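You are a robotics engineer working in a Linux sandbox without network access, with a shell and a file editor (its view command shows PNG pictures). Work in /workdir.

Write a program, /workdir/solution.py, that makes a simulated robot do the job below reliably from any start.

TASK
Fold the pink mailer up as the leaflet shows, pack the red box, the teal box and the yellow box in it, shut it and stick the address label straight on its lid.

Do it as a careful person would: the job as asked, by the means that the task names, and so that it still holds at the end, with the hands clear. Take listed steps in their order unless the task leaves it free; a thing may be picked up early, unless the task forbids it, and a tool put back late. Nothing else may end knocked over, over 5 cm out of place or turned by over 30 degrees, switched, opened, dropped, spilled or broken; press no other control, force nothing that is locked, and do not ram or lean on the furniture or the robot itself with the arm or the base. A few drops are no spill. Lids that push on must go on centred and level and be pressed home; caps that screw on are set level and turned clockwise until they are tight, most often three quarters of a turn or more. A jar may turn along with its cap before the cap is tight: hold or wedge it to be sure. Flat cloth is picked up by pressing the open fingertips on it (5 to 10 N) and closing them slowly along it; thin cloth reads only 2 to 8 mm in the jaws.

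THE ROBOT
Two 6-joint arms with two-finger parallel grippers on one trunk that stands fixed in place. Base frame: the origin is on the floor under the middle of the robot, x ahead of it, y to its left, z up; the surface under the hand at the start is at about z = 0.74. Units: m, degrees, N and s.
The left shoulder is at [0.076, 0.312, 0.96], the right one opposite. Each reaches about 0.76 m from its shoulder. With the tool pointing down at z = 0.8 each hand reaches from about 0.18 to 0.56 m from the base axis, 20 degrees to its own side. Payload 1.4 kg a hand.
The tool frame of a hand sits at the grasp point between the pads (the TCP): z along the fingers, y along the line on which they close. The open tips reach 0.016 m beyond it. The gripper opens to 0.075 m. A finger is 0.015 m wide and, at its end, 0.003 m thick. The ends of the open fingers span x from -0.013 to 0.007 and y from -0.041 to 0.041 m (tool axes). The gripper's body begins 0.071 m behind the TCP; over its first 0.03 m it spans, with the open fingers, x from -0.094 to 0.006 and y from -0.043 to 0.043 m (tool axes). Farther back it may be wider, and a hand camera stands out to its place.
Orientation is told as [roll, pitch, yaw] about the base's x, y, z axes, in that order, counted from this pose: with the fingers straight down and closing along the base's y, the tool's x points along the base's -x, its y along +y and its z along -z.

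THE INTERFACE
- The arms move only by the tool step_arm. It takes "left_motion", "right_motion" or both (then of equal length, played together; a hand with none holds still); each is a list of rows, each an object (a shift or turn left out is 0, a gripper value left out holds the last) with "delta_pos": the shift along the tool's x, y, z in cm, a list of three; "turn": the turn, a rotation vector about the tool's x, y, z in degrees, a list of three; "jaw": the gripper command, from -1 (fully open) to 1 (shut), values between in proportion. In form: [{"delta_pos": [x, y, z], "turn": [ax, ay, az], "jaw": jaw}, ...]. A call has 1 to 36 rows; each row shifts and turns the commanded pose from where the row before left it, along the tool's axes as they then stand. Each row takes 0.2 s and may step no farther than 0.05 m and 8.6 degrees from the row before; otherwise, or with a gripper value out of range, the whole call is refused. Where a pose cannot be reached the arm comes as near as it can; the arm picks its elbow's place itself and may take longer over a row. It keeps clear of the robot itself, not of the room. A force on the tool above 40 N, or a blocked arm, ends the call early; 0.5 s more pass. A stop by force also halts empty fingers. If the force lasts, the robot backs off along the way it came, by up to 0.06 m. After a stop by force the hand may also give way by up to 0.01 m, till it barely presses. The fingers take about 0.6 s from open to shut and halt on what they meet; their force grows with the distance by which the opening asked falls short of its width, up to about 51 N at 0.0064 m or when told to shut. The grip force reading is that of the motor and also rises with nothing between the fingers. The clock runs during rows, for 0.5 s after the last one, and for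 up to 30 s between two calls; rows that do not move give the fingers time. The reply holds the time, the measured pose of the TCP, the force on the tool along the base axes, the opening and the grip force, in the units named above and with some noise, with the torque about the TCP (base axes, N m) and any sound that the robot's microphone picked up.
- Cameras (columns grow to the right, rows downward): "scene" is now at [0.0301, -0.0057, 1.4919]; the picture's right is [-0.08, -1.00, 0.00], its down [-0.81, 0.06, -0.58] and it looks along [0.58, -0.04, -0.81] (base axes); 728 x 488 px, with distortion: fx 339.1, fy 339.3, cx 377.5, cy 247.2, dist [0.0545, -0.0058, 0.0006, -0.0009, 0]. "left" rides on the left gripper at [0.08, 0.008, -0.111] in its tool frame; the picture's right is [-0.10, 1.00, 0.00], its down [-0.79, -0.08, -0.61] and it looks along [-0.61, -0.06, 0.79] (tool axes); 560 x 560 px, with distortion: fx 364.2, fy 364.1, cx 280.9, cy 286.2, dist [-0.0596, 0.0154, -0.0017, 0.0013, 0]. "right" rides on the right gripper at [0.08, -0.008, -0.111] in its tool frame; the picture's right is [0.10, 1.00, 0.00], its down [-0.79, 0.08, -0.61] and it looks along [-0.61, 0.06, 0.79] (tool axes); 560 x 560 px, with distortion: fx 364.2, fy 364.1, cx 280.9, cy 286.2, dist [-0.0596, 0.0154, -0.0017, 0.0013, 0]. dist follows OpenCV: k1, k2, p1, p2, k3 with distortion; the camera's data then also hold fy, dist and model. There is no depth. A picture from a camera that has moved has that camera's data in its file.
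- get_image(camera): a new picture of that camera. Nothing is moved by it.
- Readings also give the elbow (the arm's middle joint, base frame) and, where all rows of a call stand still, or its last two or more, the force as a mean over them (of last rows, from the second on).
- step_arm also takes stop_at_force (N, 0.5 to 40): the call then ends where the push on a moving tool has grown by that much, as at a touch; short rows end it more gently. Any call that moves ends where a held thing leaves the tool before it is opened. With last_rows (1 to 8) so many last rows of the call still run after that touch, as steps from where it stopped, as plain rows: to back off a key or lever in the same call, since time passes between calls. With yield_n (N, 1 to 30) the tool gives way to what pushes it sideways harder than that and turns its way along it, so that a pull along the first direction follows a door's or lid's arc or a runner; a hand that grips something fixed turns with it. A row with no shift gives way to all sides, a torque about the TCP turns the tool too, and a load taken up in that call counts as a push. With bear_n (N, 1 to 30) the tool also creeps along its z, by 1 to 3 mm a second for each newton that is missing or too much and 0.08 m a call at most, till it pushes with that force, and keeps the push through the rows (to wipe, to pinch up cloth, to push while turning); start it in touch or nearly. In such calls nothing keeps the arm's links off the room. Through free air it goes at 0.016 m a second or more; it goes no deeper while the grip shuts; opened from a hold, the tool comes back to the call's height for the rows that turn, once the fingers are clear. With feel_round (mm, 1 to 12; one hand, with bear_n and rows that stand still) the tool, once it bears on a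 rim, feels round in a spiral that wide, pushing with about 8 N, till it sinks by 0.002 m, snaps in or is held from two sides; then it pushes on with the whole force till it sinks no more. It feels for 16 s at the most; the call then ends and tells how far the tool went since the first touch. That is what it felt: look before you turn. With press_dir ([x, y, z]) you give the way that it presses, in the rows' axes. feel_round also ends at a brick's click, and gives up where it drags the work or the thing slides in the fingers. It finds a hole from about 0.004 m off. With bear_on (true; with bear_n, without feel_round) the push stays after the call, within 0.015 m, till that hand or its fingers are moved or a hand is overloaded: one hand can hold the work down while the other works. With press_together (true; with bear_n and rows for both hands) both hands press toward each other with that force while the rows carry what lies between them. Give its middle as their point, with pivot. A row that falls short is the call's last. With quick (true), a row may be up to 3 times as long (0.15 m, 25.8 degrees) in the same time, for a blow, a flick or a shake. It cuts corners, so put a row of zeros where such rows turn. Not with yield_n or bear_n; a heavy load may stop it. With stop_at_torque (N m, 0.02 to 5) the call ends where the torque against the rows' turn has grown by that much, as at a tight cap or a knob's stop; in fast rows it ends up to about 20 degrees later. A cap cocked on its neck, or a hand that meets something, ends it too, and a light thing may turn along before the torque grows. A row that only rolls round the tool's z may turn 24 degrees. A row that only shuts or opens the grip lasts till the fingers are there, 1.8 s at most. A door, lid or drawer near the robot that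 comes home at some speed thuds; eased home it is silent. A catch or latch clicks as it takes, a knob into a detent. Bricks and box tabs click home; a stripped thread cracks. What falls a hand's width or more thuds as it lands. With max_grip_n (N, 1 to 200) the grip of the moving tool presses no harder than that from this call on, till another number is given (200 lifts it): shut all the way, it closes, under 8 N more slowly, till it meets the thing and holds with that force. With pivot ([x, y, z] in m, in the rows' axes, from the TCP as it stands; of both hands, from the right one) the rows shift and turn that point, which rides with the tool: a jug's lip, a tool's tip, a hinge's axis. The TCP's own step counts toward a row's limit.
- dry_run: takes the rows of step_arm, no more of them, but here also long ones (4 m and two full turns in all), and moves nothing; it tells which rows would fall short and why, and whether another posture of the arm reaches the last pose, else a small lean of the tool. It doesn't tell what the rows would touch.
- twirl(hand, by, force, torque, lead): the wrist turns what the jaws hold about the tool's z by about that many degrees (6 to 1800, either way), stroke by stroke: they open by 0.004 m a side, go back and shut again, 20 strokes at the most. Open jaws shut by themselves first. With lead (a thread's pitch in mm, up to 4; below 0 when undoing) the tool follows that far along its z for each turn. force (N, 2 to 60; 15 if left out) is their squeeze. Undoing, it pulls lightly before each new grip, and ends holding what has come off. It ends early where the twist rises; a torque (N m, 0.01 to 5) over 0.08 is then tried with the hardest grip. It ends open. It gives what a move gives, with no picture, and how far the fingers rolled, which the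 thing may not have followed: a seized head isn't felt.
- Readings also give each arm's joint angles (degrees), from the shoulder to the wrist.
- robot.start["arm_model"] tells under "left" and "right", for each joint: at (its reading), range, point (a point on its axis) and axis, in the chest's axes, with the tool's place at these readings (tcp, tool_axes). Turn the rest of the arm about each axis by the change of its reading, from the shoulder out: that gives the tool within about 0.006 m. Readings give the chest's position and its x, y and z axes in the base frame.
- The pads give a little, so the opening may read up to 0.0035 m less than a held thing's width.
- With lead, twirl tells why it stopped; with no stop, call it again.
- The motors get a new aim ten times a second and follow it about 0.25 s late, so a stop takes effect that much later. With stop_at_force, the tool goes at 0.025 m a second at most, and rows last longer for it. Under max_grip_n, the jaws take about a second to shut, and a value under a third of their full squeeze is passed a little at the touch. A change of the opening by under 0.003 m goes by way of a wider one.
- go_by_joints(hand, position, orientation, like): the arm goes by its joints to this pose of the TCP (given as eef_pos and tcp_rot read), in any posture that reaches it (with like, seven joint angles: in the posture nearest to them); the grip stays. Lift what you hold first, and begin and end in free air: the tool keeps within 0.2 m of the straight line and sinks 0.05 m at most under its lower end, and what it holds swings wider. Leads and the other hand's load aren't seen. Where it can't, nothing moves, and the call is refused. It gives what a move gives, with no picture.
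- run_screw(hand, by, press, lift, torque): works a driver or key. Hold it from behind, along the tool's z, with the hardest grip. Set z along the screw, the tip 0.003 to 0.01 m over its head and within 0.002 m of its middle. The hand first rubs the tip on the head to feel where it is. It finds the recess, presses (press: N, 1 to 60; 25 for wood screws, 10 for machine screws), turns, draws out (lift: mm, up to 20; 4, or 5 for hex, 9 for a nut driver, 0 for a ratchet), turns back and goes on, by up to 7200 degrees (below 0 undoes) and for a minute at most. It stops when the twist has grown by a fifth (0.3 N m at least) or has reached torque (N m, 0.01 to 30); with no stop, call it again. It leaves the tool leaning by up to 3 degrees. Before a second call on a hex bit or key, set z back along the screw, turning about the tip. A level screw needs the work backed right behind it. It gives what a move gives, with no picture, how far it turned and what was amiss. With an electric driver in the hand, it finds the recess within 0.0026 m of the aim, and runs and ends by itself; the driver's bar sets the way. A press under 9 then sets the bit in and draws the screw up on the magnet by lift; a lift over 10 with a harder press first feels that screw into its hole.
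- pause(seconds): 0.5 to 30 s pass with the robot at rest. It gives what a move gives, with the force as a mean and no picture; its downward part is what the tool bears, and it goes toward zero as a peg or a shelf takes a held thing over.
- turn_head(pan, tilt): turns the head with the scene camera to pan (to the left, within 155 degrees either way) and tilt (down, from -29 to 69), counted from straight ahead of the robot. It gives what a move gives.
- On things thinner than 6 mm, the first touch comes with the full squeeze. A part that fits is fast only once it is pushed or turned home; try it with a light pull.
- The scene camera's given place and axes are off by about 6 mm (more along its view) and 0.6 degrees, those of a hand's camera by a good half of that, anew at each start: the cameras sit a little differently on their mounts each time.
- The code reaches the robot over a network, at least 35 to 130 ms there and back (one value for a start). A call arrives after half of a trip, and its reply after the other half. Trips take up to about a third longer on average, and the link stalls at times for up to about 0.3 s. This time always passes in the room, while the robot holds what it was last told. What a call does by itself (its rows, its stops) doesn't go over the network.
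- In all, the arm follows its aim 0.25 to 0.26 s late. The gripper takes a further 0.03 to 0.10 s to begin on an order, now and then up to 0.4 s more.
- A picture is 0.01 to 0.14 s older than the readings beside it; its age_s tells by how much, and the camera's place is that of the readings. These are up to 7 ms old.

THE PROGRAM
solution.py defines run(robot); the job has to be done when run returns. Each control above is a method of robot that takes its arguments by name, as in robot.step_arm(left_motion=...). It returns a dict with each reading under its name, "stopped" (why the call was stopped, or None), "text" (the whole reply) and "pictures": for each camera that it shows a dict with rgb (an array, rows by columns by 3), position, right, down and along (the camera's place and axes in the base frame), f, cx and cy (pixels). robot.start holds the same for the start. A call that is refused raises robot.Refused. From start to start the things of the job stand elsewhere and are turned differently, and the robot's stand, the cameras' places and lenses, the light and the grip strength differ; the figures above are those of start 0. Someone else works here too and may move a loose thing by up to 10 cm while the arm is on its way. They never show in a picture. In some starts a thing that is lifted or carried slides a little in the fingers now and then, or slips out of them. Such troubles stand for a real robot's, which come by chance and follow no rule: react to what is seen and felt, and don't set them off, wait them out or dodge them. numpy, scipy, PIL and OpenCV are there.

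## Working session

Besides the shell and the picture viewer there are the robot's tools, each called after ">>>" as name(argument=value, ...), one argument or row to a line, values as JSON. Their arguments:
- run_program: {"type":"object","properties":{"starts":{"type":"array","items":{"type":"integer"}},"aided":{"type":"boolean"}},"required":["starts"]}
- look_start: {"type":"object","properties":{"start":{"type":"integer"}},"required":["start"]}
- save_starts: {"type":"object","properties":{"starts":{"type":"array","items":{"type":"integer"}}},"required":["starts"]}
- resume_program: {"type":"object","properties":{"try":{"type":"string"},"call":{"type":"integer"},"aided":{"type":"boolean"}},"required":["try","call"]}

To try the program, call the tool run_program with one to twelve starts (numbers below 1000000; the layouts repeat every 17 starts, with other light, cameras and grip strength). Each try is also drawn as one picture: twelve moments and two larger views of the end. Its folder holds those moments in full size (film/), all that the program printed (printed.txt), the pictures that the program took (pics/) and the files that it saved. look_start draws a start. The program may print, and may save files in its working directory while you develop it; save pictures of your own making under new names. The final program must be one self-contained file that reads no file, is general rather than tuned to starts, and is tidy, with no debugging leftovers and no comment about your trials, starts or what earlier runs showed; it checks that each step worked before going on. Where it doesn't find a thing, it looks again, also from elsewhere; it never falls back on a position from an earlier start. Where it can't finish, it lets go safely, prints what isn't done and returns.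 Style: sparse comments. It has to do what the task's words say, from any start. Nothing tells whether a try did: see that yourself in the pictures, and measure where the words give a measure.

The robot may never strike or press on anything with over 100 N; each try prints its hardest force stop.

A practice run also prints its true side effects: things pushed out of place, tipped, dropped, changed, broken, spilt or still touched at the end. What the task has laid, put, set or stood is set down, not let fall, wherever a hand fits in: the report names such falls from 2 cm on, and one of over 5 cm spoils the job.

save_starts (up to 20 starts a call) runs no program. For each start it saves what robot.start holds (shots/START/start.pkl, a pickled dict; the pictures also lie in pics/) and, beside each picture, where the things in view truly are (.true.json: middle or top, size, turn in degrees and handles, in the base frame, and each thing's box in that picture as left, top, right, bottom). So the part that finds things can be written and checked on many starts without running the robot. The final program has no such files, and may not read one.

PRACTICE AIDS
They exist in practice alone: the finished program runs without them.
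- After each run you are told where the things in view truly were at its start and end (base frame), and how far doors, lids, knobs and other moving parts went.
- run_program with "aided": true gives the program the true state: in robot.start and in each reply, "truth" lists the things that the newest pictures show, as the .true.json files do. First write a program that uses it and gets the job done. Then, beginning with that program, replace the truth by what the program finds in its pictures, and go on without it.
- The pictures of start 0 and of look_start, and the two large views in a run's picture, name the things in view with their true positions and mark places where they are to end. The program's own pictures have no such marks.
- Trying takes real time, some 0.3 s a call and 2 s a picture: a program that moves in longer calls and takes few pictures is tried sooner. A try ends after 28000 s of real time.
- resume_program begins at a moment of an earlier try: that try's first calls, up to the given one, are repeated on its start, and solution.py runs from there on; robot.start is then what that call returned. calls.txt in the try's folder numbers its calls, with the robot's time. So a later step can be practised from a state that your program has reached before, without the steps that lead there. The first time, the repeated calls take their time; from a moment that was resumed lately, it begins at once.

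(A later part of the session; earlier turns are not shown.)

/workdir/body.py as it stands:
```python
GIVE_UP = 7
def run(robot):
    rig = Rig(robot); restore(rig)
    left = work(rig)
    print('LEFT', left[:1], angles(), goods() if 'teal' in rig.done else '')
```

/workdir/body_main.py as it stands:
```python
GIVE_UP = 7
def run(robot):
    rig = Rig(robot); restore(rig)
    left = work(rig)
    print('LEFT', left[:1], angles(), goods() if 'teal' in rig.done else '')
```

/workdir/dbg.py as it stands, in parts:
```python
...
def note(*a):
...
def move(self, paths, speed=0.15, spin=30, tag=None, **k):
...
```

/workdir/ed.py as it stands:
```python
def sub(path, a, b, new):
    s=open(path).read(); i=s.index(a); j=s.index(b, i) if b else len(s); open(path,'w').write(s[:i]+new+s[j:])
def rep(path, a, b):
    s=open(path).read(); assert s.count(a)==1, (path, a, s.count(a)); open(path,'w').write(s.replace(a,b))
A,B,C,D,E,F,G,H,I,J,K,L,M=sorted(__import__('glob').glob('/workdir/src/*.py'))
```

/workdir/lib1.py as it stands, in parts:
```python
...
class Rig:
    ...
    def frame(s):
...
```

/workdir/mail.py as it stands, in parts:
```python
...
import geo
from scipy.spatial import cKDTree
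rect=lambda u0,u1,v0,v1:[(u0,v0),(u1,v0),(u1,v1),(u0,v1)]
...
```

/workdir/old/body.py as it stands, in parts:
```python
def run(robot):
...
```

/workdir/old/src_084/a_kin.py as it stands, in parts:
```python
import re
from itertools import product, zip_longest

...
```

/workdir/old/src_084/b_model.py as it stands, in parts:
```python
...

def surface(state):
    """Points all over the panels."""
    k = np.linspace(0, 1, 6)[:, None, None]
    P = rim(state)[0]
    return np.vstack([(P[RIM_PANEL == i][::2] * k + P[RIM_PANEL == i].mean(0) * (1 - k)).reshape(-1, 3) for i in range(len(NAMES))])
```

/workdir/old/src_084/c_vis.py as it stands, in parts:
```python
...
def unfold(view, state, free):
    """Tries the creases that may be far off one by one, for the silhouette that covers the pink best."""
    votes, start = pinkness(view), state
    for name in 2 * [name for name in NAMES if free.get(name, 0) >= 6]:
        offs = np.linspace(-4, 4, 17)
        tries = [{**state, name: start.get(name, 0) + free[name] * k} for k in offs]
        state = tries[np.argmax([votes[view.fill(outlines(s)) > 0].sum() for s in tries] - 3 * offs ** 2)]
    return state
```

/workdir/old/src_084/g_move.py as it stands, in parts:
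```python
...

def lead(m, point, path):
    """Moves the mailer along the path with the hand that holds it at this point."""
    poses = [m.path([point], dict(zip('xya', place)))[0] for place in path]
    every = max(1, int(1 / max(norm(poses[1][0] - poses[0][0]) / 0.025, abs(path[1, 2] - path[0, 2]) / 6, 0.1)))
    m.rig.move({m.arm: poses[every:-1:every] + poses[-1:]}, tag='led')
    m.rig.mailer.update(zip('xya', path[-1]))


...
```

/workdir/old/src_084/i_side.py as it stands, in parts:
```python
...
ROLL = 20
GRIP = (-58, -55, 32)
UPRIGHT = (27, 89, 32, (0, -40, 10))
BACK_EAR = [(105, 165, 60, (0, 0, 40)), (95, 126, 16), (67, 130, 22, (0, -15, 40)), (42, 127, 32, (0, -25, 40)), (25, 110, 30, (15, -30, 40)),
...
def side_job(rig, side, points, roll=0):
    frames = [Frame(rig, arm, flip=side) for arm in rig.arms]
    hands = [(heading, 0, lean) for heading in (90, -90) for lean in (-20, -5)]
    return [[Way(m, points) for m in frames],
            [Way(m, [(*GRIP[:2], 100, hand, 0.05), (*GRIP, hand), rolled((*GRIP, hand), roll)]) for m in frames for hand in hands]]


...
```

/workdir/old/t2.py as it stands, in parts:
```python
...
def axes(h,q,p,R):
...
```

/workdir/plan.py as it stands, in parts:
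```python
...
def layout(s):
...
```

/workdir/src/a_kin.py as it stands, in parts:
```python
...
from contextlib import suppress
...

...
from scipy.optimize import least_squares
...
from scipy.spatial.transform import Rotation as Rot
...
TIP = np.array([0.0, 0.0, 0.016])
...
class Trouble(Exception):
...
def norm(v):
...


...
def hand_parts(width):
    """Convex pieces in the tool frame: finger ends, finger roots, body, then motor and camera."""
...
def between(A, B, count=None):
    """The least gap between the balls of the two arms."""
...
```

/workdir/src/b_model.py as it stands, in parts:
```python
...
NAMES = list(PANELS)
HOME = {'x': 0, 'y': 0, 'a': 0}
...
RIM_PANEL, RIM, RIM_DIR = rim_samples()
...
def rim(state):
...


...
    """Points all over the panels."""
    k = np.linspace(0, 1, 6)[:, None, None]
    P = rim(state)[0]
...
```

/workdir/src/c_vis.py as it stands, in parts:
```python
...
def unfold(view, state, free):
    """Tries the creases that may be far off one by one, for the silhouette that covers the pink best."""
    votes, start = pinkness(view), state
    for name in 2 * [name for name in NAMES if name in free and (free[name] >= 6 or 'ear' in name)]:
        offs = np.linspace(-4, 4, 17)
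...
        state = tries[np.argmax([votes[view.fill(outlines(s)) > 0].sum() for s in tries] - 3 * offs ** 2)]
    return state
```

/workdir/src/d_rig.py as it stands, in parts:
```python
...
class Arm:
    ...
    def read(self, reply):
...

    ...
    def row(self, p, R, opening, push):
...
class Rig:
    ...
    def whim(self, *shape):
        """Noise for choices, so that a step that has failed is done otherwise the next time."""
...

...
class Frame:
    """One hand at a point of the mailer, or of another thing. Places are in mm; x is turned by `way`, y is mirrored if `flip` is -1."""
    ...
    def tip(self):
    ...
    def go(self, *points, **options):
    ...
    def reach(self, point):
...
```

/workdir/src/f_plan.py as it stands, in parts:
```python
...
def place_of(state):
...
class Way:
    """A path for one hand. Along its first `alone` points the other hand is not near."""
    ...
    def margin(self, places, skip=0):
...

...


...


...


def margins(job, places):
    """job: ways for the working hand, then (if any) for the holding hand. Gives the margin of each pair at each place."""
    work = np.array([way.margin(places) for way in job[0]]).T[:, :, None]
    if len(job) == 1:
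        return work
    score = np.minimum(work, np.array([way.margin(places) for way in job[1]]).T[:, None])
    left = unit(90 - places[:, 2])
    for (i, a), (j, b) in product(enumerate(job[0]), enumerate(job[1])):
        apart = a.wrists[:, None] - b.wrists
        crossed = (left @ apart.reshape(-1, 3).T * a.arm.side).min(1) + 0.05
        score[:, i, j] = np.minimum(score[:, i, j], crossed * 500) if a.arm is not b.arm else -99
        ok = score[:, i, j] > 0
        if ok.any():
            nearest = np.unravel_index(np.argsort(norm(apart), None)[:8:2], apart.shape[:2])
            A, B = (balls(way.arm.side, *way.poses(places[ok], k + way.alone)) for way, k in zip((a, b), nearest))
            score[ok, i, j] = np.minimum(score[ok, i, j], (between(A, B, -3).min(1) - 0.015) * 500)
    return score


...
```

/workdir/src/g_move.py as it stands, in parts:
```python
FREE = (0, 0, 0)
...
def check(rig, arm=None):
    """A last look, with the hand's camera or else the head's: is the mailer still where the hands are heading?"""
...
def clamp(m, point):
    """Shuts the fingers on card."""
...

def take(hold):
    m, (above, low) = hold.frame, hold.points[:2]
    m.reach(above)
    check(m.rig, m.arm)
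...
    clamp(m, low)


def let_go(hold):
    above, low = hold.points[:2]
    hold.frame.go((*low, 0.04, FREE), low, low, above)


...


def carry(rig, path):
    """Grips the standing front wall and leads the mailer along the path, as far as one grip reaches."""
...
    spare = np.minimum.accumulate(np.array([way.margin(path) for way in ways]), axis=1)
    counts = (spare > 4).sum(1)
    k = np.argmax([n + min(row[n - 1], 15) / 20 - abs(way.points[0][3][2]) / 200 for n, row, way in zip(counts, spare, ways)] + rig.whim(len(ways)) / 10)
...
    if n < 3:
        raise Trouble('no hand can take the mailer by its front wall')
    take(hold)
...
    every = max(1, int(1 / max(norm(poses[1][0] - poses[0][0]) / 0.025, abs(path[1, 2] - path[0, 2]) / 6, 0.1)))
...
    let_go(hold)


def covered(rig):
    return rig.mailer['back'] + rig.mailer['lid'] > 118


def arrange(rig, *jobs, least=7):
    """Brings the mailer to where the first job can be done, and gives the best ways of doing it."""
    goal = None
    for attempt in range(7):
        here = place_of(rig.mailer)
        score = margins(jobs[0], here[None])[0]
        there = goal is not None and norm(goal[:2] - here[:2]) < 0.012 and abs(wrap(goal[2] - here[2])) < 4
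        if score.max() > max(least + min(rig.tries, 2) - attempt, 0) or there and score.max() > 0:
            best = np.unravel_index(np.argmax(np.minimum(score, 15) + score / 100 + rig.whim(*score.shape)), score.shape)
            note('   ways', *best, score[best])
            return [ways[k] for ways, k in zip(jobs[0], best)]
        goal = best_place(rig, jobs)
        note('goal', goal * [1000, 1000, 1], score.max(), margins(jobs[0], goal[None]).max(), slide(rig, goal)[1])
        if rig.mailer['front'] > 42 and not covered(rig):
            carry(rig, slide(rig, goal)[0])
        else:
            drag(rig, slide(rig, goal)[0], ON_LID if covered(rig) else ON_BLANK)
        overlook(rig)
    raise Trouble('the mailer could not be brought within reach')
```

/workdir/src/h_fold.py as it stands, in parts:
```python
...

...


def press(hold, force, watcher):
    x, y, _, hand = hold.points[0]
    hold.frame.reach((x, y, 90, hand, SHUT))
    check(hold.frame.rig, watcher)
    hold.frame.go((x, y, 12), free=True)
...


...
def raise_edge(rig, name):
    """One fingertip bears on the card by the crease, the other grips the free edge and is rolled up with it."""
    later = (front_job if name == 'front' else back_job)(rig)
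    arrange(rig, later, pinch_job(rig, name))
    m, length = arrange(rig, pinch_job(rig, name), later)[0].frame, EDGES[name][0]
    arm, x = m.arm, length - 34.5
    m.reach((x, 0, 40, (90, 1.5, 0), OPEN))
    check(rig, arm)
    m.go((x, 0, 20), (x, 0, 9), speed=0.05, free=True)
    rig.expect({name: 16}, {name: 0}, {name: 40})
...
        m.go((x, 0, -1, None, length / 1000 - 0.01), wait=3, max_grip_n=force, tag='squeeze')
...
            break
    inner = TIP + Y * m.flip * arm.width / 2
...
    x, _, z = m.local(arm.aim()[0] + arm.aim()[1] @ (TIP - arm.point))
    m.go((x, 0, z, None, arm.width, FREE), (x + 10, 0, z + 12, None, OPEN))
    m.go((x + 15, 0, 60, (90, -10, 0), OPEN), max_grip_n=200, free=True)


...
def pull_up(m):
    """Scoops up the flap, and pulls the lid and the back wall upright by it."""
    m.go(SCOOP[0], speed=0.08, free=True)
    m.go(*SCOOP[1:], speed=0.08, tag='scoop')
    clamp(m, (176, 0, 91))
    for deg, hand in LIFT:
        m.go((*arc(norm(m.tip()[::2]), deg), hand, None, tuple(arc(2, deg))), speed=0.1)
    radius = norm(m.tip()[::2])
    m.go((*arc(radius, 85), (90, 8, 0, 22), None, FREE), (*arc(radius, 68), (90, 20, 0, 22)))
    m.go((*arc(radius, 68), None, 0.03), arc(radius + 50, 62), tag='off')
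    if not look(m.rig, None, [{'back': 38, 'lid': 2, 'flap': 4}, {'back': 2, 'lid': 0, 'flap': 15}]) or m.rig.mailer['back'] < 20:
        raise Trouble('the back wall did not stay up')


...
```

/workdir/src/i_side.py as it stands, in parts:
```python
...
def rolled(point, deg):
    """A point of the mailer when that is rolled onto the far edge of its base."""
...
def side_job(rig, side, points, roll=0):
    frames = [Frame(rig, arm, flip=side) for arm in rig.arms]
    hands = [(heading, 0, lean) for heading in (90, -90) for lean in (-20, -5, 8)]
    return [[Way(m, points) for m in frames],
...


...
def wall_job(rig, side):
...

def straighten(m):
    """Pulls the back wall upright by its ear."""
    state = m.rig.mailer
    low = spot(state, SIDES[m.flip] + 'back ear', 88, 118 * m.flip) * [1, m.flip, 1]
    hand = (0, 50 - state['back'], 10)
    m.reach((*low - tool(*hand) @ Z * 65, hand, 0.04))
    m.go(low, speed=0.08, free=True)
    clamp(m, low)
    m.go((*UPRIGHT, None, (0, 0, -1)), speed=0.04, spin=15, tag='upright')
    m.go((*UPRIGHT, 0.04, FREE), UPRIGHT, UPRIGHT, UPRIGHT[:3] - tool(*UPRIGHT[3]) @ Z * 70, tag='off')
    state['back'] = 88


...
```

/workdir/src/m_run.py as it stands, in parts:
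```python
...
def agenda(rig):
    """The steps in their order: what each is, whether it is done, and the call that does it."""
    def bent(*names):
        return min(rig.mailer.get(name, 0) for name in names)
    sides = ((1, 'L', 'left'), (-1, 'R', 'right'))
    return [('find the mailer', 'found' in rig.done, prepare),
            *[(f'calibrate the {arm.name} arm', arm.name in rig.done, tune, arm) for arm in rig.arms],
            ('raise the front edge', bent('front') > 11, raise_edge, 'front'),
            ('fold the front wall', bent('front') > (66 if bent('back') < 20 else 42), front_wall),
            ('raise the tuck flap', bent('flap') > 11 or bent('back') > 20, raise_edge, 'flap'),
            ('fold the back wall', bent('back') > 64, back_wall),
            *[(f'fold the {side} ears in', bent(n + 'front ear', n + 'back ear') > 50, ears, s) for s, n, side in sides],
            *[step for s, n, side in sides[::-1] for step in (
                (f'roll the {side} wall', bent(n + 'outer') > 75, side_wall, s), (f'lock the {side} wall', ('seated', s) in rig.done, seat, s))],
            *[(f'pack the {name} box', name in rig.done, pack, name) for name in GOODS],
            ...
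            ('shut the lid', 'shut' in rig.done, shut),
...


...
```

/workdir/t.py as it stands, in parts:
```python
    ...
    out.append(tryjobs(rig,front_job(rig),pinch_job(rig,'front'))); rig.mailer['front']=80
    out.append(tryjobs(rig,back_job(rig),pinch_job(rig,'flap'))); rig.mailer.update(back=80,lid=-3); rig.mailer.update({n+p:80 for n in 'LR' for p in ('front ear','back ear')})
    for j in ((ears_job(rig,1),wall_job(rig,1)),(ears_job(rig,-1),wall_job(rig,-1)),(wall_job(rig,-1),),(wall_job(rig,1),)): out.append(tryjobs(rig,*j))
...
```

```bash
cd /workdir && cp body_main.py body.py && python3 - <<'E'
from ed import *
rep(A,"from scipy.spatial import cKDTree","from scipy.spatial import ConvexHull, cKDTree")
sub(B,"def surface(state):",None,'''def surface(state, names=NAMES):
    """Points all over the panels."""
    k = np.linspace(0, 1, 6)[:, None, None]
    P = rim(state)[0]
    return np.vstack([(P[RIM_PANEL == i][::2] * k + P[RIM_PANEL == i].mean(0) * (1 - k)).reshape(-1, 3) for i in map(NAMES.index, names)])
''')
rep(F,"def margins(job, places):",'''FACES = [ConvexHull(P).equations for P in hand_parts(0)]


def spares(way):
    """Whether a hand that grips the front wall at the way's second point keeps off the rest of the mailer."""
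    state = {**way.frame.rig.mailer, **HOME, 'front': 90}
    names = [name for name in NAMES[2:] if 'front' not in name or state[name] > 20]
    P = (surface(state, names) - way.tips[1]) @ way.axes[1] + TIP
    return min((P @ faces[:, :3].T + faces[:, 3]).max(1).min() for faces in FACES) > 0.005


def grasps(m, hands, places, after=lambda point: []):
    """For each hand, the way to the first of the places (v, z) on the front wall where it fits."""
    top = -58 - 30 * np.cos(np.radians(m.rig.mailer['front']))
    options = [[Way(m, [(top, v, 100, hand, 0.05), (-58, v, z, hand), *after((-58, v, z, hand))]) for v, z in places] for hand in hands]
    return [way for ways in options for way in islice(filter(spares, ways), 1)]


def margins(job, places):''')
rep(A,"from itertools import product, zip_longest","from itertools import islice, product, zip_longest")
sub(G,"def lead(m","def covered",'''def take(hold):
    m, (above, low) = hold.frame, hold.points[:2]
    m.reach(above)
    check(m.rig, m.arm)
    m.go((*above[:2], 60), (*above[:2], low[2]), speed=0.08, free=True)
    clamp(m, low)


def let_go(hold):
    above, low = hold.points[:2]
    hold.frame.go((*low, 0.04, FREE), low, low, above)


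PLACES_ON_FRONT = [(-55, 32), (-45, 32), (-45, 40), (-35, 32), (-35, 40), (-22, 32), (-22, 41)]


def carry(rig, path):
    """Grips the standing front wall and leads the mailer along the path, as far as one grip reaches."""
    hands = [(heading, 0, lean) for heading in (90, -90) for lean in (-25, -10, 0, 15, 30)]
    ways = [way for arm in rig.arms if not arm.load for flip in (1, -1) for way in grasps(Frame(rig, arm, flip=flip), hands, PLACES_ON_FRONT[1:])]
    spare = np.minimum.accumulate(np.array([way.margin(path) for way in ways]), axis=1)
    counts = (spare > 4).sum(1)
    k = np.argmax([n + min(row[n - 1], 15) / 20 - abs(way.points[0][3][2]) / 200 for n, row, way in zip(counts, spare, ways)] + rig.whim(len(ways)) / 10)
    hold, n = ways[k], counts[k]
    note('carry', hold.arm.name, hold.frame.flip, hold.points[1], n)
    if n < 3:
        raise Trouble('no hand can take the mailer by its front wall')
    take(hold)
    x, y, z, hand = hold.points[1]
    path = (path + np.linspace(place_of(rig.mailer) - path[0], 0, len(path)))[:n]
    poses = [hold.frame.path([(x, y, z + 2, hand)], dict(zip('xya', place)))[0] for place in path]
    every = max(1, int(1 / max(norm(poses[1][0] - poses[0][0]) / 0.025, abs(path[1, 2] - path[0, 2]) / 6, 0.1)))
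    rig.move({hold.arm: poses[every:-1:every] + poses[-1:]}, tag='led')
    rig.mailer.update(zip('xya', path[-1]), front=max(rig.mailer['front'], 76))
    let_go(hold)


''')
rep(G,"if rig.mailer['front'] > 55 and not covered","if rig.mailer['front'] > 42 and not covered")
sub(I,"def take(hold):","def straighten","")
rep(I,"GRIP = (-58, -55, 32)\n","")
rep(I,"""            [Way(m, [(GRIP[0] - 4, GRIP[1], 100, hand, 0.05), (*GRIP, hand), rolled((*GRIP, hand), roll)]) for m in frames for hand in hands]]""",
"""            [way for m in frames for way in grasps(m, hands, PLACES_ON_FRONT, lambda point: [rolled(point, roll)])]]""")
rep(I,"for lean in (-20, -5)]","for lean in (-20, -5, 8)]")
rep(M,"bent('front') > 66, front_wall","bent('front') > (66 if bent('back') < 20 else 42), front_wall")
rep(C,"tries = [{**state, name: start.get(name, 0) + free[name] * k} for k in offs]","tries = [{**state, name: start[name] + max(free[name], 14 * ('ear' in name)) * k} for k in offs]")
rep(C,"[name for name in NAMES if free.get(name, 0) >= 6]","[name for name in NAMES if name in free and (free[name] >= 6 or 'ear' in name)]")
rep(H,"""    m.go((x, 0, -1), (x, 0, -1, None, None, (0, 0, -21)), speed=0.04)
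    for force in (20, 24, 30):
        m.go((x, 0, -1, None, length / 1000 - 0.01), wait=3, max_grip_n=force, tag='squeeze')
        if arm.width < length / 1000 - 0.001:
            break
""","""    m.go(*bearing_on(x, 0, -1, 21), speed=0.04)
    for force in (20, 24):
        m.go((x, 0, -1, None, length / 1000 - 0.01), wait=3, max_grip_n=force, tag='squeeze')
        if arm.width < length / 1000 + 0.006:
            break
""")
rep(H,"""    m.go((m.tip()[0] - arm.width * 500, 0, 0, (90, -40, 0), None, (0, 0, -17)), spin=40, max_grip_n=12, point=inner, tag='rolled')
""","""    x = m.tip()[0] - arm.width * 500
    for deg in (12, 26, 40):
        m.go((x, 0, 0, (90, -deg, 0), None, (0, 0, -18)), spin=24, max_grip_n=13, point=inner, tag='rolled')
""")
rep(H,"""    hold.frame.go((x, y, 0), (x, y, 0, None, None, (0, 0, -force)), speed=0.05, tag='press')""","""    hold.frame.go(*bearing_on(x, y, 0, force), speed=0.05, tag='press')""")
rep(H,"def press(hold",'''def bearing_on(x, y, z, force):
    """Points that let a fingertip land before it begins to press."""
    return [(x, y, z, None, None, (0, 0, -f)) for f in (0, 1.5, 3, force)]


def press(hold''')
rep(H,"rig.mailer.get('back', 0) < 20","rig.mailer['back'] < 20")
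rep('t.py',"rig.mailer.update(back=80,lid=-3)","rig.mailer.update(back=80,lid=-3); rig.mailer.update({n+p:80 for n in 'LR' for p in ('front ear','back ear')})")
E
./mk; cat > t3.py <<'E'
exec(open('/workdir/plan.py').read())
rig=layout(11); rig.mailer.update(front=80,back=80); rig.mailer.update({n+p:80 for n in 'LR' for p in ('front ear','back ear')})
t=time.time(); print([w.points[1][1:] for w in wall_job(rig,1)[1] if w.arm is rig.left], time.time()-t)
hands = [(heading, 0, lean) for heading in (90, -90) for lean in (-25, -10, 0, 15, 30)]
print([w.points[1][1:] for w in grasps(Frame(rig,rig.left),hands,PLACES_ON_FRONT[1:])])
E
python3 t3.py; (python3 t.py 0 1 2 3 4 5 6 7 > tmp/o1 &  python3 t.py 8 9 10 11 12 13 14 15 16 > tmp/o2; wait); cat tmp/o1 tmp/o2 | sed -E 's/\([-0-9]+\)>//g' | cut -d'|' -f1,3-6,9,10
```

```text
undefined STATE in restore
unused ['ConvexHull', 'LABEL', 'inner_finger', 'on_lid', 'sys']
twice {'Rig'}
07:53:54
[(-55, 32, (90, 0, -20)), (-55, 32, (90, 0, -5)), (-55, 32, (90, 0, 8)), (-22, 41, (-90, 0, -20)), (-45, 40, (-90, 0, -5)), (-55, 32, (-90, 0, 8))] 0.0710594654083252
[(-45, 32, (90, 0, -25)), (-45, 32, (90, 0, -10)), (-45, 32, (90, 0, 0)), (-45, 32, (90, 0, 15)), (-45, 32, (90, 0, 30)), (-45, 40, (-90, 0, -10)), (-45, 32, (-90, 0, 0)), (-45, 32, (-90, 0, 15)), (-45, 32, (-90, 0, 30))]
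0 20 | 395,-80,0 m6 s12 | 455,-40,-10 m6 s12 | 455,-40,10 m8 s12 | 470,-60,-20 m8 s12 | 365,-20,0 m17 s12 | 10 
1 380,-140,-40 m17 s12 | 410,-100,0 m7 s12 | 410,-100,-20 m6 s12 | 410,-140,0 m8 s12 | 410,-160,-30 m7 s12 | 335,-100,-10 m16 s12 | 13 
2 410,20,-110 m14 s12 | 470,-20,10 m6 s12 | 455,0,-10 m6 s12 | 470,-20,10 m7 s12 | 470,-40,-20 m8 s12 | 365,-20,0 m17 s12 | 10 
3 410,-280,100 m13 s8 | 380,-240,0 m5 s12 | 470,-180,-20 m5 s12 | 395,-220,-10 m8 s12 | 395,-180,-30 m6 s12 | 320,-120,-10 m15 s12 | 10 
4 395,-60,30 m17 s8 | 425,-60,0 m6 s12 | 455,-40,-20 m7 s12 | 470,-60,10 m8 s12 | 470,-60,-20 m8 s12 | 365,-20,0 m17 s12 | 10 
5 17 | 335,-160,-10 m7 s12 | 350,-160,0 m-0 s12 | 425,-160,0 m8 s12 | 410,-160,-30 m7 s12 | 335,-100,-10 m16 s12 | 13 
6 380,-160,-40 m17 s12 | 410,-160,0 m7 s12 | 470,-160,-20 m5 s12 | 470,-160,0 m8 s12 | 410,-160,-30 m7 s12 | 335,-100,-10 m16 s12 | 13 
7 380,-220,-40 m15 s12 | 395,-180,0 m7 s12 | 440,-180,-30 m6 s12 | 410,-200,-10 m8 s12 | 410,-160,-30 m7 s12 | 335,-100,-10 m16 s12 | 13 
8 12 | 410,-160,0 m7 s12 | 455,-100,-30 m7 s12 | 455,-140,0 m8 s12 | 425,-140,-30 m7 s12 | 365,-20,0 m17 s12 | 10 
9 380,-160,-40 m17 s12 | 410,-100,0 m7 s12 | 410,-100,-20 m6 s12 | 410,-140,0 m8 s12 | 410,-160,-30 m7 s12 | 335,-100,-10 m16 s12 | 13 
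10 22 | 335,-160,-10 m7 s0 | 425,40,0 m3 s12 | 440,40,20 m7 s12 | 440,40,-10 m8 s8 | 365,0,0 m15 s12 | 14 
11 410,-40,-30 m15 s12 | 410,-40,10 m7 s12 | 440,-20,-20 m7 s12 | 455,-40,10 m8 s12 | 470,-60,-20 m8 s12 | 365,-20,0 m17 s12 | 10 
12 380,-140,-50 m15 s8 | 335,-160,-10 m7 s8 | 440,-160,-30 m6 s12 | 440,-180,0 m8 s12 | 410,-160,-30 m7 s12 | 335,-100,-10 m15 s12 | 13 
13 380,-200,40 m17 s8 | 410,-160,0 m7 s12 | 425,-160,-30 m7 s12 | 425,-160,0 m8 s12 | 410,-160,-30 m7 s12 | 335,-100,-10 m16 s12 | 13 
14 380,-180,-40 m17 s12 | 410,-120,0 m7 s12 | 410,-100,-20 m6 s12 | 410,-140,0 m8 s12 | 410,-160,-30 m7 s12 | 335,-100,-10 m16 s12 | 13 
15 395,-100,-30 m14 s12 | 410,-100,0 m7 s12 | 410,-100,-20 m6 s12 | 410,-140,0 m8 s12 | 410,-160,-30 m7 s12 | 335,-100,-10 m16 s12 | 13 
16 15 | 410,-120,0 m7 s12 | 425,-120,-20 m6 s12 | 440,-140,0 m8 s12 | 425,-140,-30 m7 s12 | 335,-100,-10 m16 s12 | 13 
```

```bash
cd /workdir && python3 - <<'E'
from ed import *
rep(F,"(between(A, B, -3).min(1) - 0.015) * 500","(between(A, B, -3).min(1) - 0.015) * 800")
rep('body.py',"GIVE_UP = 7","GIVE_UP = 5")
E
cat > sm.py <<'E'
import sys,glob,re
for d in sorted(glob.glob(f'/workdir/runs/{sys.argv[1]}*'),key=lambda d:int(d.split('start')[1])):
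    out=[];step='';n=0
    try: L=open(d+'/log.txt').read().split('\n')
    except OSError: continue
    for i,l in enumerate(L,1):
        if l.startswith('--'):
            w=l.split()[1:]; again=w[-1].isdigit(); step=' '.join(x for x in w if x!='the')
            if again: out.append(f'{i}:AGAIN {step}')
        elif l.startswith('TROUBLE'): out.append(f'{i}:[{step}] {l[8:110]}')
        elif l.startswith('!!') and not (l.startswith('!! route') and float(l.split()[-1])<15): out.append(f'{i}:{l[3:40]}')
        elif '** moved' in l: out.append(f'{i}:{l.strip()[3:60]}')
        elif '>>' in l and 'click' not in l and 'stopped in row' not in l: out.append(f'{i}:{l.strip()[4:90]}')
    last=[l for l in L if l.startswith('==')]
    print(d.split('_')[1], f"carry{sum(l.startswith('carry') for l in L)} drag{sum(l.startswith('drag ') for l in L)} lines{len(L)}", last[-1][2:150] if last else '', '\n    '+' ; '.join(out))
E
./mk; python3 sm.py 087
```

```text
undefined STATE in restore
unused ['ConvexHull', 'LABEL', 'inner_finger', 'on_lid', 'sys']
twice {'Rig'}
07:55:05
start11 carry4 drag2 lines264  roll the right wall: call 416 t 676.6 view 78 M460,-31,-16 FW79 LFE26 LWT6 RWT44  
    23:AGAIN raise front edge 1 ; 31:AGAIN raise front edge 2 ; 43:AGAIN raise front edge 3 ; 104:AGAIN fold front wall 1 ; 178:AGAIN roll right wall 1 ; 194:AGAIN roll right wall 2 ; 210:AGAIN roll right wall 3 ; 229:AGAIN roll right wall 4 ; 245:AGAIN roll right wall 5
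```

>>> run_program(
  starts=[0,1,2,3,4,5,6,7,8,10,13,15],
  aided=true,
)

```text
start 0: the program ran to its end; ended at 661 s after 416 calls; force stops 0; side effects: none; picture: runs/089_start0/film.png
truly, at the start (base frame, m): pink mailer middle [0.481, -0.059, 0.741], turned -115.0 degrees; red box middle [0.594, 0.277, 0.759], turned -89.0 degrees; pink mailer inside top [0.485, -0.061, 0.742], turned -115.0 degrees; teal box middle [0.509, 0.276, 0.76], turned -89.0 degrees; yellow box middle [0.424, 0.275, 0.759], turned -89.0 degrees; address label middle [0.445, -0.393, 0.815], turned -78.0 degrees; pink mailer right front ear middle [0.356, -0.125, 0.741], turned to -0.0 degrees (shut 90.0, open 0.0); pink mailer front wall middle [0.403, -0.022, 0.741], turned to 0.0 degrees (shut 90.0, open 0.0); pink mailer right outer wall middle [0.429, -0.169, 0.741], turned to -0.0 degrees (shut 90.0, open 0.0); pink mailer right wall top middle [0.415, -0.2, 0.741], turned to 0.0 degrees (shut 90.0, open 0.0); pink mailer right inner wall middle [0.401, -0.229, 0.741], turned to 0.0 degrees (shut 90.0, open 0.0); pink mailer right back ear middle [0.51, -0.198, 0.741], turned to 0.0 degrees (shut 90.0, open 0.0); pink mailer left front ear middle [0.452, 0.08, 0.741], turned to -0.0 degrees (shut 90.0, open 0.0); pink mailer back wall middle [0.56, -0.096, 0.741], turned to -0.0 degrees (shut 90.0, open 0.0); pink mailer left outer wall middle [0.533, 0.051, 0.741], turned to -0.0 degrees (shut 90.0, open 0.0); pink mailer left wall top middle [0.548, 0.081, 0.741], turned to 0.0 degrees (shut 90.0, open 0.0)
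truly, at the end (base frame, m): pink mailer middle [0.441, -0.042, 0.741], turned -85.0 degrees; red box middle [0.594, 0.277, 0.759], turned -89.0 degrees; pink mailer inside top [0.445, -0.042, 0.742], turned -85.0 degrees; teal box middle [0.509, 0.276, 0.76], turned -89.0 degrees; yellow box middle [0.424, 0.275, 0.759], turned -89.0 degrees; address label middle [0.445, -0.393, 0.815], turned -78.0 degrees; pink mailer left inner wall middle [0.423, 0.144, 0.755], turned to 0.1 degrees (shut 90.0, open 0.0); label feeder middle [0.487, -0.383, 0.777], turned -78.0 degrees; purple gift board middle [0.509, 0.276, 0.745], turned -89.0 degrees; pink mailer left wall top middle [0.426, 0.112, 0.75], turned to 0.1 degrees (shut 90.0, open 0.0); pink mailer left front ear middle [0.393, 0.045, 0.775], turned to 83.9 degrees (shut 90.0, open 0.0); pink mailer left lid wing middle [0.499, 0.07, 0.858], turned to -0.8 degrees (shut 90.0, open 0.0); pink mailer left outer wall middle [0.429, 0.079, 0.745], turned to 8.0 degrees (shut 90.0, open 0.0); pink mailer left back ear middle [0.467, 0.054, 0.773], turned to 78.0 degrees (shut 90.0, open 0.0); pink mailer right front ear middle [0.411, -0.139, 0.775], turned to 77.4 degrees (shut 90.0, open 0.0); pink mailer right wall top middle [0.456, -0.194, 0.744], turned to 95.9 degrees (shut 90.0, open 0.0)
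truly, parts that move: pink mailer right front ear turns from 90 (shut) to 0 (open) degrees: -0 at the start, -17.1 to 152.5 on the way, 77.4 at the end; pink mailer front wall turns from 90 (shut) to 0 (open) degrees: 0 at the start, 0 to 147.2 on the way, 76.1 at the end; pink mailer right outer wall turns from 90 (shut) to 0 (open) degrees: -0 at the start, -9.2 to 16.2 on the way, 0 at the end; pink mailer right wall top turns from 90 (shut) to 0 (open) degrees: 0 at the start, -0.2 to 158.6 on the way, 95.9 at the end; pink mailer right inner wall turns from 90 (shut) to 0 (open) degrees: 0 at the start, 0 to 72.4 on the way, 38.8 at the end; pink mailer right back ear turns from 90 (shut) to 0 (open) degrees: 0 at the start, -35.9 to 172 on the way, 87.4 at the end; pink mailer left front ear turns from 90 (shut) to 0 (open) degrees: -0 at the start, -17.1 to 166.7 on the way, 83.9 at the end; pink mailer back wall turns from 90 (shut) to 0 (open) degrees: -0 at the start, -0.2 to 156.5 on the way, 84.5 at the end
LEFT ['roll the right wall'] LBE78 LFE84 LOW8 RFE77 RWT96

start 1: the program ran to its end; ended at 218 s after 126 calls; force stops 0; side effects: none; picture: runs/089_start1/film.png
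truly, at the start (base frame, m): pink mailer middle [0.379, -0.101, 0.741], turned -126.0 degrees; red box middle [0.489, 0.211, 0.759], turned -87.0 degrees; pink mailer inside top [0.382, -0.103, 0.742], turned -126.0 degrees; teal box middle [0.404, 0.207, 0.76], turned -87.0 degrees; yellow box middle [0.319, 0.203, 0.759], turned -87.0 degrees; address label middle [0.387, -0.503, 0.815], turned -103.0 degrees; pink mailer right outer wall middle [0.306, -0.199, 0.741], turned to -0.0 degrees (shut 90.0, open 0.0); pink mailer right back ear middle [0.38, -0.242, 0.741], turned to 0.0 degrees (shut 90.0, open 0.0); pink mailer right wall top middle [0.286, -0.225, 0.741], turned to 0.0 degrees (shut 90.0, open 0.0); pink mailer back wall middle [0.449, -0.152, 0.741], turned to -0.0 degrees (shut 90.0, open 0.0); pink mailer right inner wall middle [0.267, -0.252, 0.741], turned to 0.0 degrees (shut 90.0, open 0.0); pink mailer right front ear middle [0.243, -0.141, 0.741], turned to -0.0 degrees (shut 90.0, open 0.0); pink mailer front wall middle [0.309, -0.049, 0.741], turned to 0.0 degrees (shut 90.0, open 0.0); purple gift board middle [0.404, 0.207, 0.745], turned -87.0 degrees; pink mailer right lid wing middle [0.456, -0.289, 0.741], turned to 0.0 degrees (shut 90.0, open 0.0); pink mailer left front ear middle [0.377, 0.041, 0.741], turned to -0.0 degrees (shut 90.0, open 0.0)
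truly, at the end (base frame, m): pink mailer middle [0.374, -0.122, 0.741], turned -130.0 degrees; red box middle [0.489, 0.211, 0.759], turned -87.0 degrees; pink mailer inside top [0.377, -0.125, 0.742], turned -130.0 degrees; teal box middle [0.404, 0.207, 0.76], turned -87.0 degrees; yellow box middle [0.319, 0.203, 0.759], turned -87.0 degrees; address label middle [0.387, -0.503, 0.815], turned -103.0 degrees; label feeder middle [0.429, -0.513, 0.777], turned -103.0 degrees; pink mailer right inner wall middle [0.254, -0.267, 0.741], turned to -0.1 degrees (shut 90.0, open 0.0); purple gift board middle [0.404, 0.207, 0.745], turned -87.0 degrees; pink mailer right wall top middle [0.275, -0.242, 0.741], turned to -0.1 degrees (shut 90.0, open 0.0); pink mailer right back ear middle [0.368, -0.264, 0.741], turned to 0.2 degrees (shut 90.0, open 0.0); pink mailer right outer wall middle [0.296, -0.216, 0.741], turned to 0.1 degrees (shut 90.0, open 0.0); pink mailer right lid wing middle [0.441, -0.315, 0.741], turned to 0.2 degrees (shut 90.0, open 0.0); yellow polishing cloth middle [0.54, 0.377, 0.757], its own corners [[0.442, 0.399, 0.741], [0.482, 0.38, 0.742], [0.617, 0.332, 0.741], [0.603, 0.462, 0.741]], 27% lying open; pink mailer right front ear middle [0.236, -0.156, 0.747], turned to 0.2 degrees (shut 90.0, open 0.0); pink mailer left front ear middle [0.381, 0.019, 0.748], turned to 0.3 degrees (shut 90.0, open 0.0)
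truly, parts that move: pink mailer right outer wall turns from 90 (shut) to 0 (open) degrees: -0 at the start, -0 to 0.2 on the way, 0.1 at the end; pink mailer right back ear turns from 90 (shut) to 0 (open) degrees: 0 at the start, 0 to 0.3 on the way, 0.2 at the end; pink mailer right wall top turns from 90 (shut) to 0 (open) degrees: 0 at the start, -0.1 to 0 on the way, -0.1 at the end; pink mailer back wall turns from 90 (shut) to 0 (open) degrees: -0 at the start, -0.3 to -0 on the way, -0.2 at the end; pink mailer right inner wall turns from 90 (shut) to 0 (open) degrees: 0 at the start, -0.1 to 0 on the way, -0.1 at the end; pink mailer right front ear turns from 90 (shut) to 0 (open) degrees: -0 at the start, -0 to 0.3 on the way, 0.2 at the end; pink mailer front wall turns from 90 (shut) to 0 (open) degrees: 0 at the start, 0 to 42.2 on the way, 12.7 at the end; pink mailer right lid wing turns from 90 (shut) to 0 (open) degrees: 0 at the start, 0 to 0.3 on the way, 0.2 at the end
LEFT ['raise the front edge']

start 2: the program ran to its end; ended at 733 s after 452 calls; force stops 0; side effects: none; picture: runs/089_start2/film.png
truly, at the start (base frame, m): pink mailer middle [0.495, 0.086, 0.741], turned 170.0 degrees; red box middle [0.375, 0.336, 0.759], turned 79.0 degrees; pink mailer inside top [0.495, 0.083, 0.742], turned 170.0 degrees; teal box middle [0.458, 0.32, 0.76], turned 79.0 degrees; yellow box middle [0.541, 0.303, 0.759], turned 79.0 degrees; address label middle [0.432, -0.351, 0.815], turned -75.0 degrees; purple gift board middle [0.458, 0.32, 0.745], turned 79.0 degrees; pink mailer right front ear middle [0.399, 0.191, 0.741], turned to -0.0 degrees (shut 90.0, open 0.0); pink mailer right lid wing middle [0.36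, -0.066, 0.741], turned to 0.0 degrees (shut 90.0, open 0.0); pink mailer right back ear middle [0.369, 0.023, 0.741], turned to 0.0 degrees (shut 90.0, open 0.0); pink mailer right inner wall middle [0.31, 0.12, 0.741], turned to 0.0 degrees (shut 90.0, open 0.0); pink mailer right wall top middle [0.343, 0.114, 0.741], turned to 0.0 degrees (shut 90.0, open 0.0); pink mailer right outer wall middle [0.375, 0.108, 0.741], turned to -0.0 degrees (shut 90.0, open 0.0); pink mailer front wall middle [0.511, 0.172, 0.741], turned to 0.0 degrees (shut 90.0, open 0.0); pink mailer lid middle [0.465, -0.084, 0.741], turned to 0.0 degrees (shut 90.0, open 0.0); pink mailer tuck flap middle [0.45, -0.165, 0.741], turned to -0.0 degrees (shut 90.0, open 0.0)
truly, at the end (base frame, m): pink mailer middle [0.506, -0.002, 0.741], turned -72.0 degrees; red box middle [0.375, 0.336, 0.759], turned 79.0 degrees; pink mailer inside top [0.51, -0.001, 0.742], turned -72.0 degrees; teal box middle [0.458, 0.32, 0.76], turned 79.0 degrees; yellow box middle [0.541, 0.303, 0.759], turned 79.0 degrees; address label middle [0.432, -0.351, 0.815], turned -75.0 degrees; purple gift board middle [0.458, 0.32, 0.745], turned 79.0 degrees; pink mailer left inner wall middle [0.449, 0.176, 0.752], turned to 0.3 degrees (shut 90.0, open 0.0); label feeder middle [0.474, -0.34, 0.777], turned -75.0 degrees; pink mailer left wall top middle [0.459, 0.145, 0.748], turned to 0.5 degrees (shut 90.0, open 0.0); pink mailer left front ear middle [0.441, 0.074, 0.775], turned to 80.9 degrees (shut 90.0, open 0.0); pink mailer left outer wall middle [0.469, 0.114, 0.744], turned to 6.4 degrees (shut 90.0, open 0.0); pink mailer left lid wing middle [0.559, 0.126, 0.854], turned to -0.9 degrees (shut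 90.0, open 0.0); pink mailer left back ear middle [0.515, 0.098, 0.775], turned to 80.8 degrees (shut 90.0, open 0.0)
truly, parts that move: pink mailer right front ear turns from 90 (shut) to 0 (open) degrees: -0 at the start, -17.6 to 160.5 on the way, 81.9 at the end; pink mailer right lid wing turns from 90 (shut) to 0 (open) degrees: 0 at the start, 0 to 1.1 on the way, 0.8 at the end; pink mailer right back ear turns from 90 (shut) to 0 (open) degrees: 0 at the start, -20.4 to 156.1 on the way, 79 at the end; pink mailer right inner wall turns from 90 (shut) to 0 (open) degrees: 0 at the start, 0 to 138.7 on the way, 82.3 at the end; pink mailer right wall top turns from 90 (shut) to 0 (open) degrees: 0 at the start, -0.4 to 66.7 on the way, 21.4 at the end; pink mailer right outer wall turns from 90 (shut) to 0 (open) degrees: -0 at the start, -0.1 to 90.4 on the way, 13.6 at the end; pink mailer front wall turns from 90 (shut) to 0 (open) degrees: 0 at the start, 0 to 146.9 on the way, 76.5 at the end; pink mailer lid turns from 90 (shut) to 0 (open) degrees: 0 at the start, -18.8 to 14 on the way, -4.8 at the end
LEFT ['roll the right wall'] LBE81 LFE81 LOW6

start 3: the program ran to its end; ended at 186 s after 124 calls; force stops 0; side effects: none; picture: runs/089_start3/film.png
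truly, at the start (base frame, m): pink mailer middle [0.494, -0.256, 0.741], turned 24.0 degrees; red box middle [0.354, 0.074, 0.759], turned 111.0 degrees; pink mailer inside top [0.493, -0.252, 0.742], turned 24.0 degrees; teal box middle [0.433, 0.105, 0.76], turned 111.0 degrees; yellow box middle [0.512, 0.136, 0.759], turned 111.0 degrees; address label middle [0.422, -0.557, 0.815], turned -69.0 degrees; pink mailer left inner wall middle [0.322, -0.332, 0.741], turned to 0.0 degrees (shut 90.0, open 0.0); pink mailer left wall top middle [0.352, -0.319, 0.741], turned to 0.0 degrees (shut 90.0, open 0.0); pink mailer left outer wall middle [0.383, -0.305, 0.741], turned to -0.0 degrees (shut 90.0, open 0.0); pink mailer left back ear middle [0.356, -0.224, 0.741], turned to 0.0 degrees (shut 90.0, open 0.0); pink mailer left front ear middle [0.425, -0.38, 0.741], turned to -0.0 degrees (shut 90.0, open 0.0); pink mailer left lid wing middle [0.327, -0.139, 0.741], turned to 0.0 degrees (shut 90.0, open 0.0); pink mailer back wall middle [0.459, -0.176, 0.741], turned to -0.0 degrees (shut 90.0, open 0.0); pink mailer tuck flap middle [0.391, -0.022, 0.741], turned to -0.0 degrees (shut 90.0, open 0.0); pink mailer front wall middle [0.529, -0.335, 0.741], turned to 0.0 degrees (shut 90.0, open 0.0); purple gift board middle [0.433, 0.105, 0.745], turned 111.0 degrees
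truly, at the end (base frame, m): pink mailer middle [0.549, -0.22, 0.741], turned 67.0 degrees; red box middle [0.353, 0.076, 0.759], turned 111.0 degrees; pink mailer inside top [0.546, -0.219, 0.742], turned 67.0 degrees; teal box middle [0.432, 0.106, 0.76], turned 111.0 degrees; yellow box middle [0.512, 0.136, 0.759], turned 111.0 degrees; address label middle [0.422, -0.557, 0.815], turned -69.0 degrees; label feeder middle [0.462, -0.542, 0.777], turned -69.0 degrees; pink mailer left lid wing middle [0.348, -0.251, 0.741], turned to 0.8 degrees (shut 90.0, open 0.0); pink mailer left inner wall middle [0.477, -0.394, 0.742], turned to -0.0 degrees (shut 90.0, open 0.0); purple gift board middle [0.432, 0.106, 0.745], turned 111.0 degrees; pink mailer left back ear middle [0.427, -0.292, 0.741], turned to 0.8 degrees (shut 90.0, open 0.0); pink mailer left wall top middle [0.49, -0.364, 0.741], turned to 0.5 degrees (shut 90.0, open 0.0); pink mailer left outer wall middle [0.502, -0.333, 0.741], turned to 0.4 degrees (shut 90.0, open 0.0); yellow polishing cloth middle [0.59, 0.327, 0.757], its own corners [[0.492, 0.349, 0.741], [0.532, 0.33, 0.742], [0.667, 0.282, 0.741], [0.653, 0.412, 0.741]], 27% lying open; pink mailer left front ear middle [0.566, -0.35, 0.769], turned to -3.8 degrees (shut 90.0, open 0.0); pink mailer lid middle [0.39, -0.154, 0.741], turned to 0.0 degrees (shut 90.0, open 0.0)
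truly, parts that move: pink mailer left inner wall turns from 90 (shut) to 0 (open) degrees: 0 at the start, 0 to 0 on the way, -0 at the end; pink mailer left wall top turns from 90 (shut) to 0 (open) degrees: 0 at the start, 0 to 0.7 on the way, 0.5 at the end; pink mailer left outer wall turns from 90 (shut) to 0 (open) degrees: -0 at the start, -0 to 0.7 on the way, 0.4 at the end; pink mailer left back ear turns from 90 (shut) to 0 (open) degrees: 0 at the start, 0 to 0.8 on the way, 0.8 at the end; pink mailer left front ear turns from 90 (shut) to 0 (open) degrees: -0 at the start, -14.5 to -0 on the way, -3.8 at the end; pink mailer left lid wing turns from 90 (shut) to 0 (open) degrees: 0 at the start, 0 to 0.8 on the way, 0.8 at the end; pink mailer back wall turns from 90 (shut) to 0 (open) degrees: -0 at the start, -0.2 to 0.8 on the way, -0 at the end; pink mailer tuck flap turns from 90 (shut) to 0 (open) degrees: -0 at the start, -0 to 0.2 on the way, 0.2 at the end
LEFT ['raise the tuck flap'] LFE-4

start 4: the program ran to its end; ended at 281 s after 166 calls; force stops 0; side effects: none; picture: runs/089_start4/film.png
truly, at the start (base frame, m): pink mailer middle [0.356, -0.003, 0.741], turned -76.0 degrees; red box middle [0.379, 0.272, 0.76], turned 87.0 degrees; pink mailer inside top [0.36, -0.002, 0.742], turned -76.0 degrees; teal box middle [0.463, 0.267, 0.761], turned 87.0 degrees; yellow box middle [0.548, 0.262, 0.76], turned 87.0 degrees; address label middle [0.398, -0.38, 0.815], turned -82.0 degrees; pink mailer front wall middle [0.272, -0.023, 0.741], turned to -0.0 degrees (shut 90.0, open 0.0); pink mailer right front ear middle [0.301, -0.133, 0.741], turned to -0.0 degrees (shut 90.0, open 0.0); pink mailer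 right outer wall middle [0.386, -0.121, 0.741], turned to 0.0 degrees (shut 90.0, open 0.0); pink mailer right wall top middle [0.394, -0.154, 0.741], turned to -0.0 degrees (shut 90.0, open 0.0); pink mailer left front ear middle [0.246, 0.087, 0.741], turned to -0.0 degrees (shut 90.0, open 0.0); pink mailer right inner wall middle [0.401, -0.185, 0.741], turned to -0.0 degrees (shut 90.0, open 0.0); pink mailer left outer wall middle [0.327, 0.116, 0.741], turned to 0.1 degrees (shut 90.0, open 0.0); pink mailer back wall middle [0.441, 0.018, 0.741], turned to 0.1 degrees (shut 90.0, open 0.0); pink mailer right back ear middle [0.466, -0.092, 0.741], turned to 0.0 degrees (shut 90.0, open 0.0); pink mailer left wall top middle [0.319, 0.148, 0.741], turned to -0.1 degrees (shut 90.0, open 0.0)
truly, at the end (base frame, m): pink mailer middle [0.412, -0.06, 0.741], turned -62.0 degrees; red box middle [0.378, 0.259, 0.759], turned 90.0 degrees; pink mailer inside top [0.416, -0.059, 0.742], turned -62.0 degrees; teal box middle [0.463, 0.259, 0.76], turned 90.0 degrees; yellow box middle [0.548, 0.259, 0.759], turned 90.0 degrees; address label middle [0.398, -0.38, 0.815], turned -82.0 degrees; label feeder middle [0.44, -0.374, 0.777], turned -82.0 degrees; purple gift board middle [0.463, 0.258, 0.745], turned 90.0 degrees; pink mailer left inner wall middle [0.324, 0.106, 0.742], turned to 0.2 degrees (shut 90.0, open 0.0); pink mailer left wall top middle [0.34, 0.077, 0.741], turned to 0.1 degrees (shut 90.0, open 0.0); pink mailer left outer wall middle [0.355, 0.048, 0.741], turned to 0.2 degrees (shut 90.0, open 0.0); pink mailer left front ear middle [0.291, 0.004, 0.762], turned to 0.0 degrees (shut 90.0, open 0.0); pink mailer left back ear middle [0.435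, 0.08, 0.742], turned to 1.2 degrees (shut 90.0, open 0.0); pink mailer right front ear middle [0.397, -0.196, 0.762], turned to 0.1 degrees (shut 90.0, open 0.0); yellow polishing cloth middle [0.54, 0.477, 0.757], its own corners [[0.442, 0.499, 0.741], [0.482, 0.48, 0.742], [0.617, 0.432, 0.741], [0.603, 0.562, 0.741]], 27% lying open; teal display cloth middle [0.555, -0.585, 0.766], its own corners [[0.553, -0.573, 0.741], [0.633, -0.616, 0.741], [0.569, -0.609, 0.793], [0.448, -0.526, 0.741]], 19% lying open
truly, parts that move: pink mailer front wall turns from 90 (shut) to 0 (open) degrees: -0 at the start, -0 to 89.6 on the way, 44.5 at the end; pink mailer right front ear turns from 90 (shut) to 0 (open) degrees: -0 at the start, -0 to 0.2 on the way, 0.1 at the end; pink mailer right outer wall turns from 90 (shut) to 0 (open) degrees: 0 at the start, 0 to 0.3 on the way, 0 at the end; pink mailer right wall top turns from 90 (shut) to 0 (open) degrees: -0 at the start, -0.2 to -0 on the way, -0.1 at the end; pink mailer left front ear turns from 90 (shut) to 0 (open) degrees: -0 at the start, -0 to -0 on the way, 0 at the end; pink mailer right inner wall turns from 90 (shut) to 0 (open) degrees: -0 at the start, -0 to 0.3 on the way, 0 at the end; pink mailer left outer wall turns from 90 (shut) to 0 (open) degrees: 0.1 at the start, -0.1 to 0.6 on the way, 0.2 at the end; pink mailer back wall turns from 90 (shut) to 0 (open) degrees: 0.1 at the start, -0.1 to 0.1 on the way, -0.1 at the end
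LEFT ['raise the tuck flap']

start 5: the program ran to its end; ended at 199 s after 120 calls; force stops 0; side effects: none; picture: runs/089_start5/film.png
truly, at the start (base frame, m): pink mailer middle [0.427, -0.176, 0.741], turned -110.0 degrees; red box middle [0.524, 0.158, 0.759], turned -91.0 degrees; pink mailer inside top [0.431, -0.178, 0.742], turned -110.0 degrees; teal box middle [0.439, 0.16, 0.76], turned -91.0 degrees; yellow box middle [0.354, 0.161, 0.759], turned -91.0 degrees; address label middle [0.467, -0.48, 0.815], turned -98.0 degrees; pink mailer right front ear middle [0.308, -0.253, 0.741], turned to -0.0 degrees (shut 90.0, open 0.0); pink mailer right outer wall middle [0.385, -0.291, 0.741], turned to -0.0 degrees (shut 90.0, open 0.0); pink mailer front wall middle [0.345, -0.147, 0.741], turned to 0.0 degrees (shut 90.0, open 0.0); pink mailer right wall top middle [0.374, -0.322, 0.741], turned to 0.0 degrees (shut 90.0, open 0.0); purple gift board middle [0.439, 0.16, 0.745], turned -91.0 degrees; pink mailer right inner wall middle [0.362, -0.353, 0.741], turned to 0.0 degrees (shut 90.0, open 0.0); pink mailer left front ear middle [0.385, -0.041, 0.741], turned to -0.0 degrees (shut 90.0, open 0.0); pink mailer right back ear middle [0.468, -0.312, 0.741], turned to 0.0 degrees (shut 90.0, open 0.0); pink mailer back wall middle [0.509, -0.206, 0.741], turned to -0.0 degrees (shut 90.0, open 0.0); pink mailer left inner wall middle [0.491, 0.0, 0.741], turned to 0.0 degrees (shut 90.0, open 0.0)
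truly, at the end (base frame, m): pink mailer middle [0.409, -0.17, 0.741], turned -111.0 degrees; red box middle [0.524, 0.158, 0.759], turned -91.0 degrees; pink mailer inside top [0.413, -0.171, 0.742], turned -111.0 degrees; teal box middle [0.439, 0.16, 0.76], turned -91.0 degrees; yellow box middle [0.354, 0.161, 0.759], turned -91.0 degrees; address label middle [0.467, -0.48, 0.815], turned -98.0 degrees; pink mailer right inner wall middle [0.343, -0.346, 0.741], turned to 0.0 degrees (shut 90.0, open 0.0); pink mailer right wall top middle [0.355, -0.315, 0.741], turned to 0.0 degrees (shut 90.0, open 0.0); pink mailer right front ear middle [0.29, -0.246, 0.741], turned to 0.0 degrees (shut 90.0, open 0.0); pink mailer right outer wall middle [0.366, -0.284, 0.741], turned to 0.1 degrees (shut 90.0, open 0.0); purple gift board middle [0.439, 0.16, 0.745], turned -91.0 degrees; label feeder middle [0.51, -0.486, 0.777], turned -98.0 degrees; pink mailer right back ear middle [0.45, -0.306, 0.741], turned to 0.0 degrees (shut 90.0, open 0.0); yellow polishing cloth middle [0.59, 0.377, 0.757], its own corners [[0.492, 0.399, 0.741], [0.532, 0.38, 0.742], [0.667, 0.332, 0.741], [0.653, 0.462, 0.741]], 27% lying open; pink mailer front wall middle [0.328, -0.14, 0.741], turned to 0.2 degrees (shut 90.0, open 0.0); pink mailer right lid wing middle [0.535, -0.33, 0.741], turned to 0.0 degrees (shut 90.0, open 0.0)
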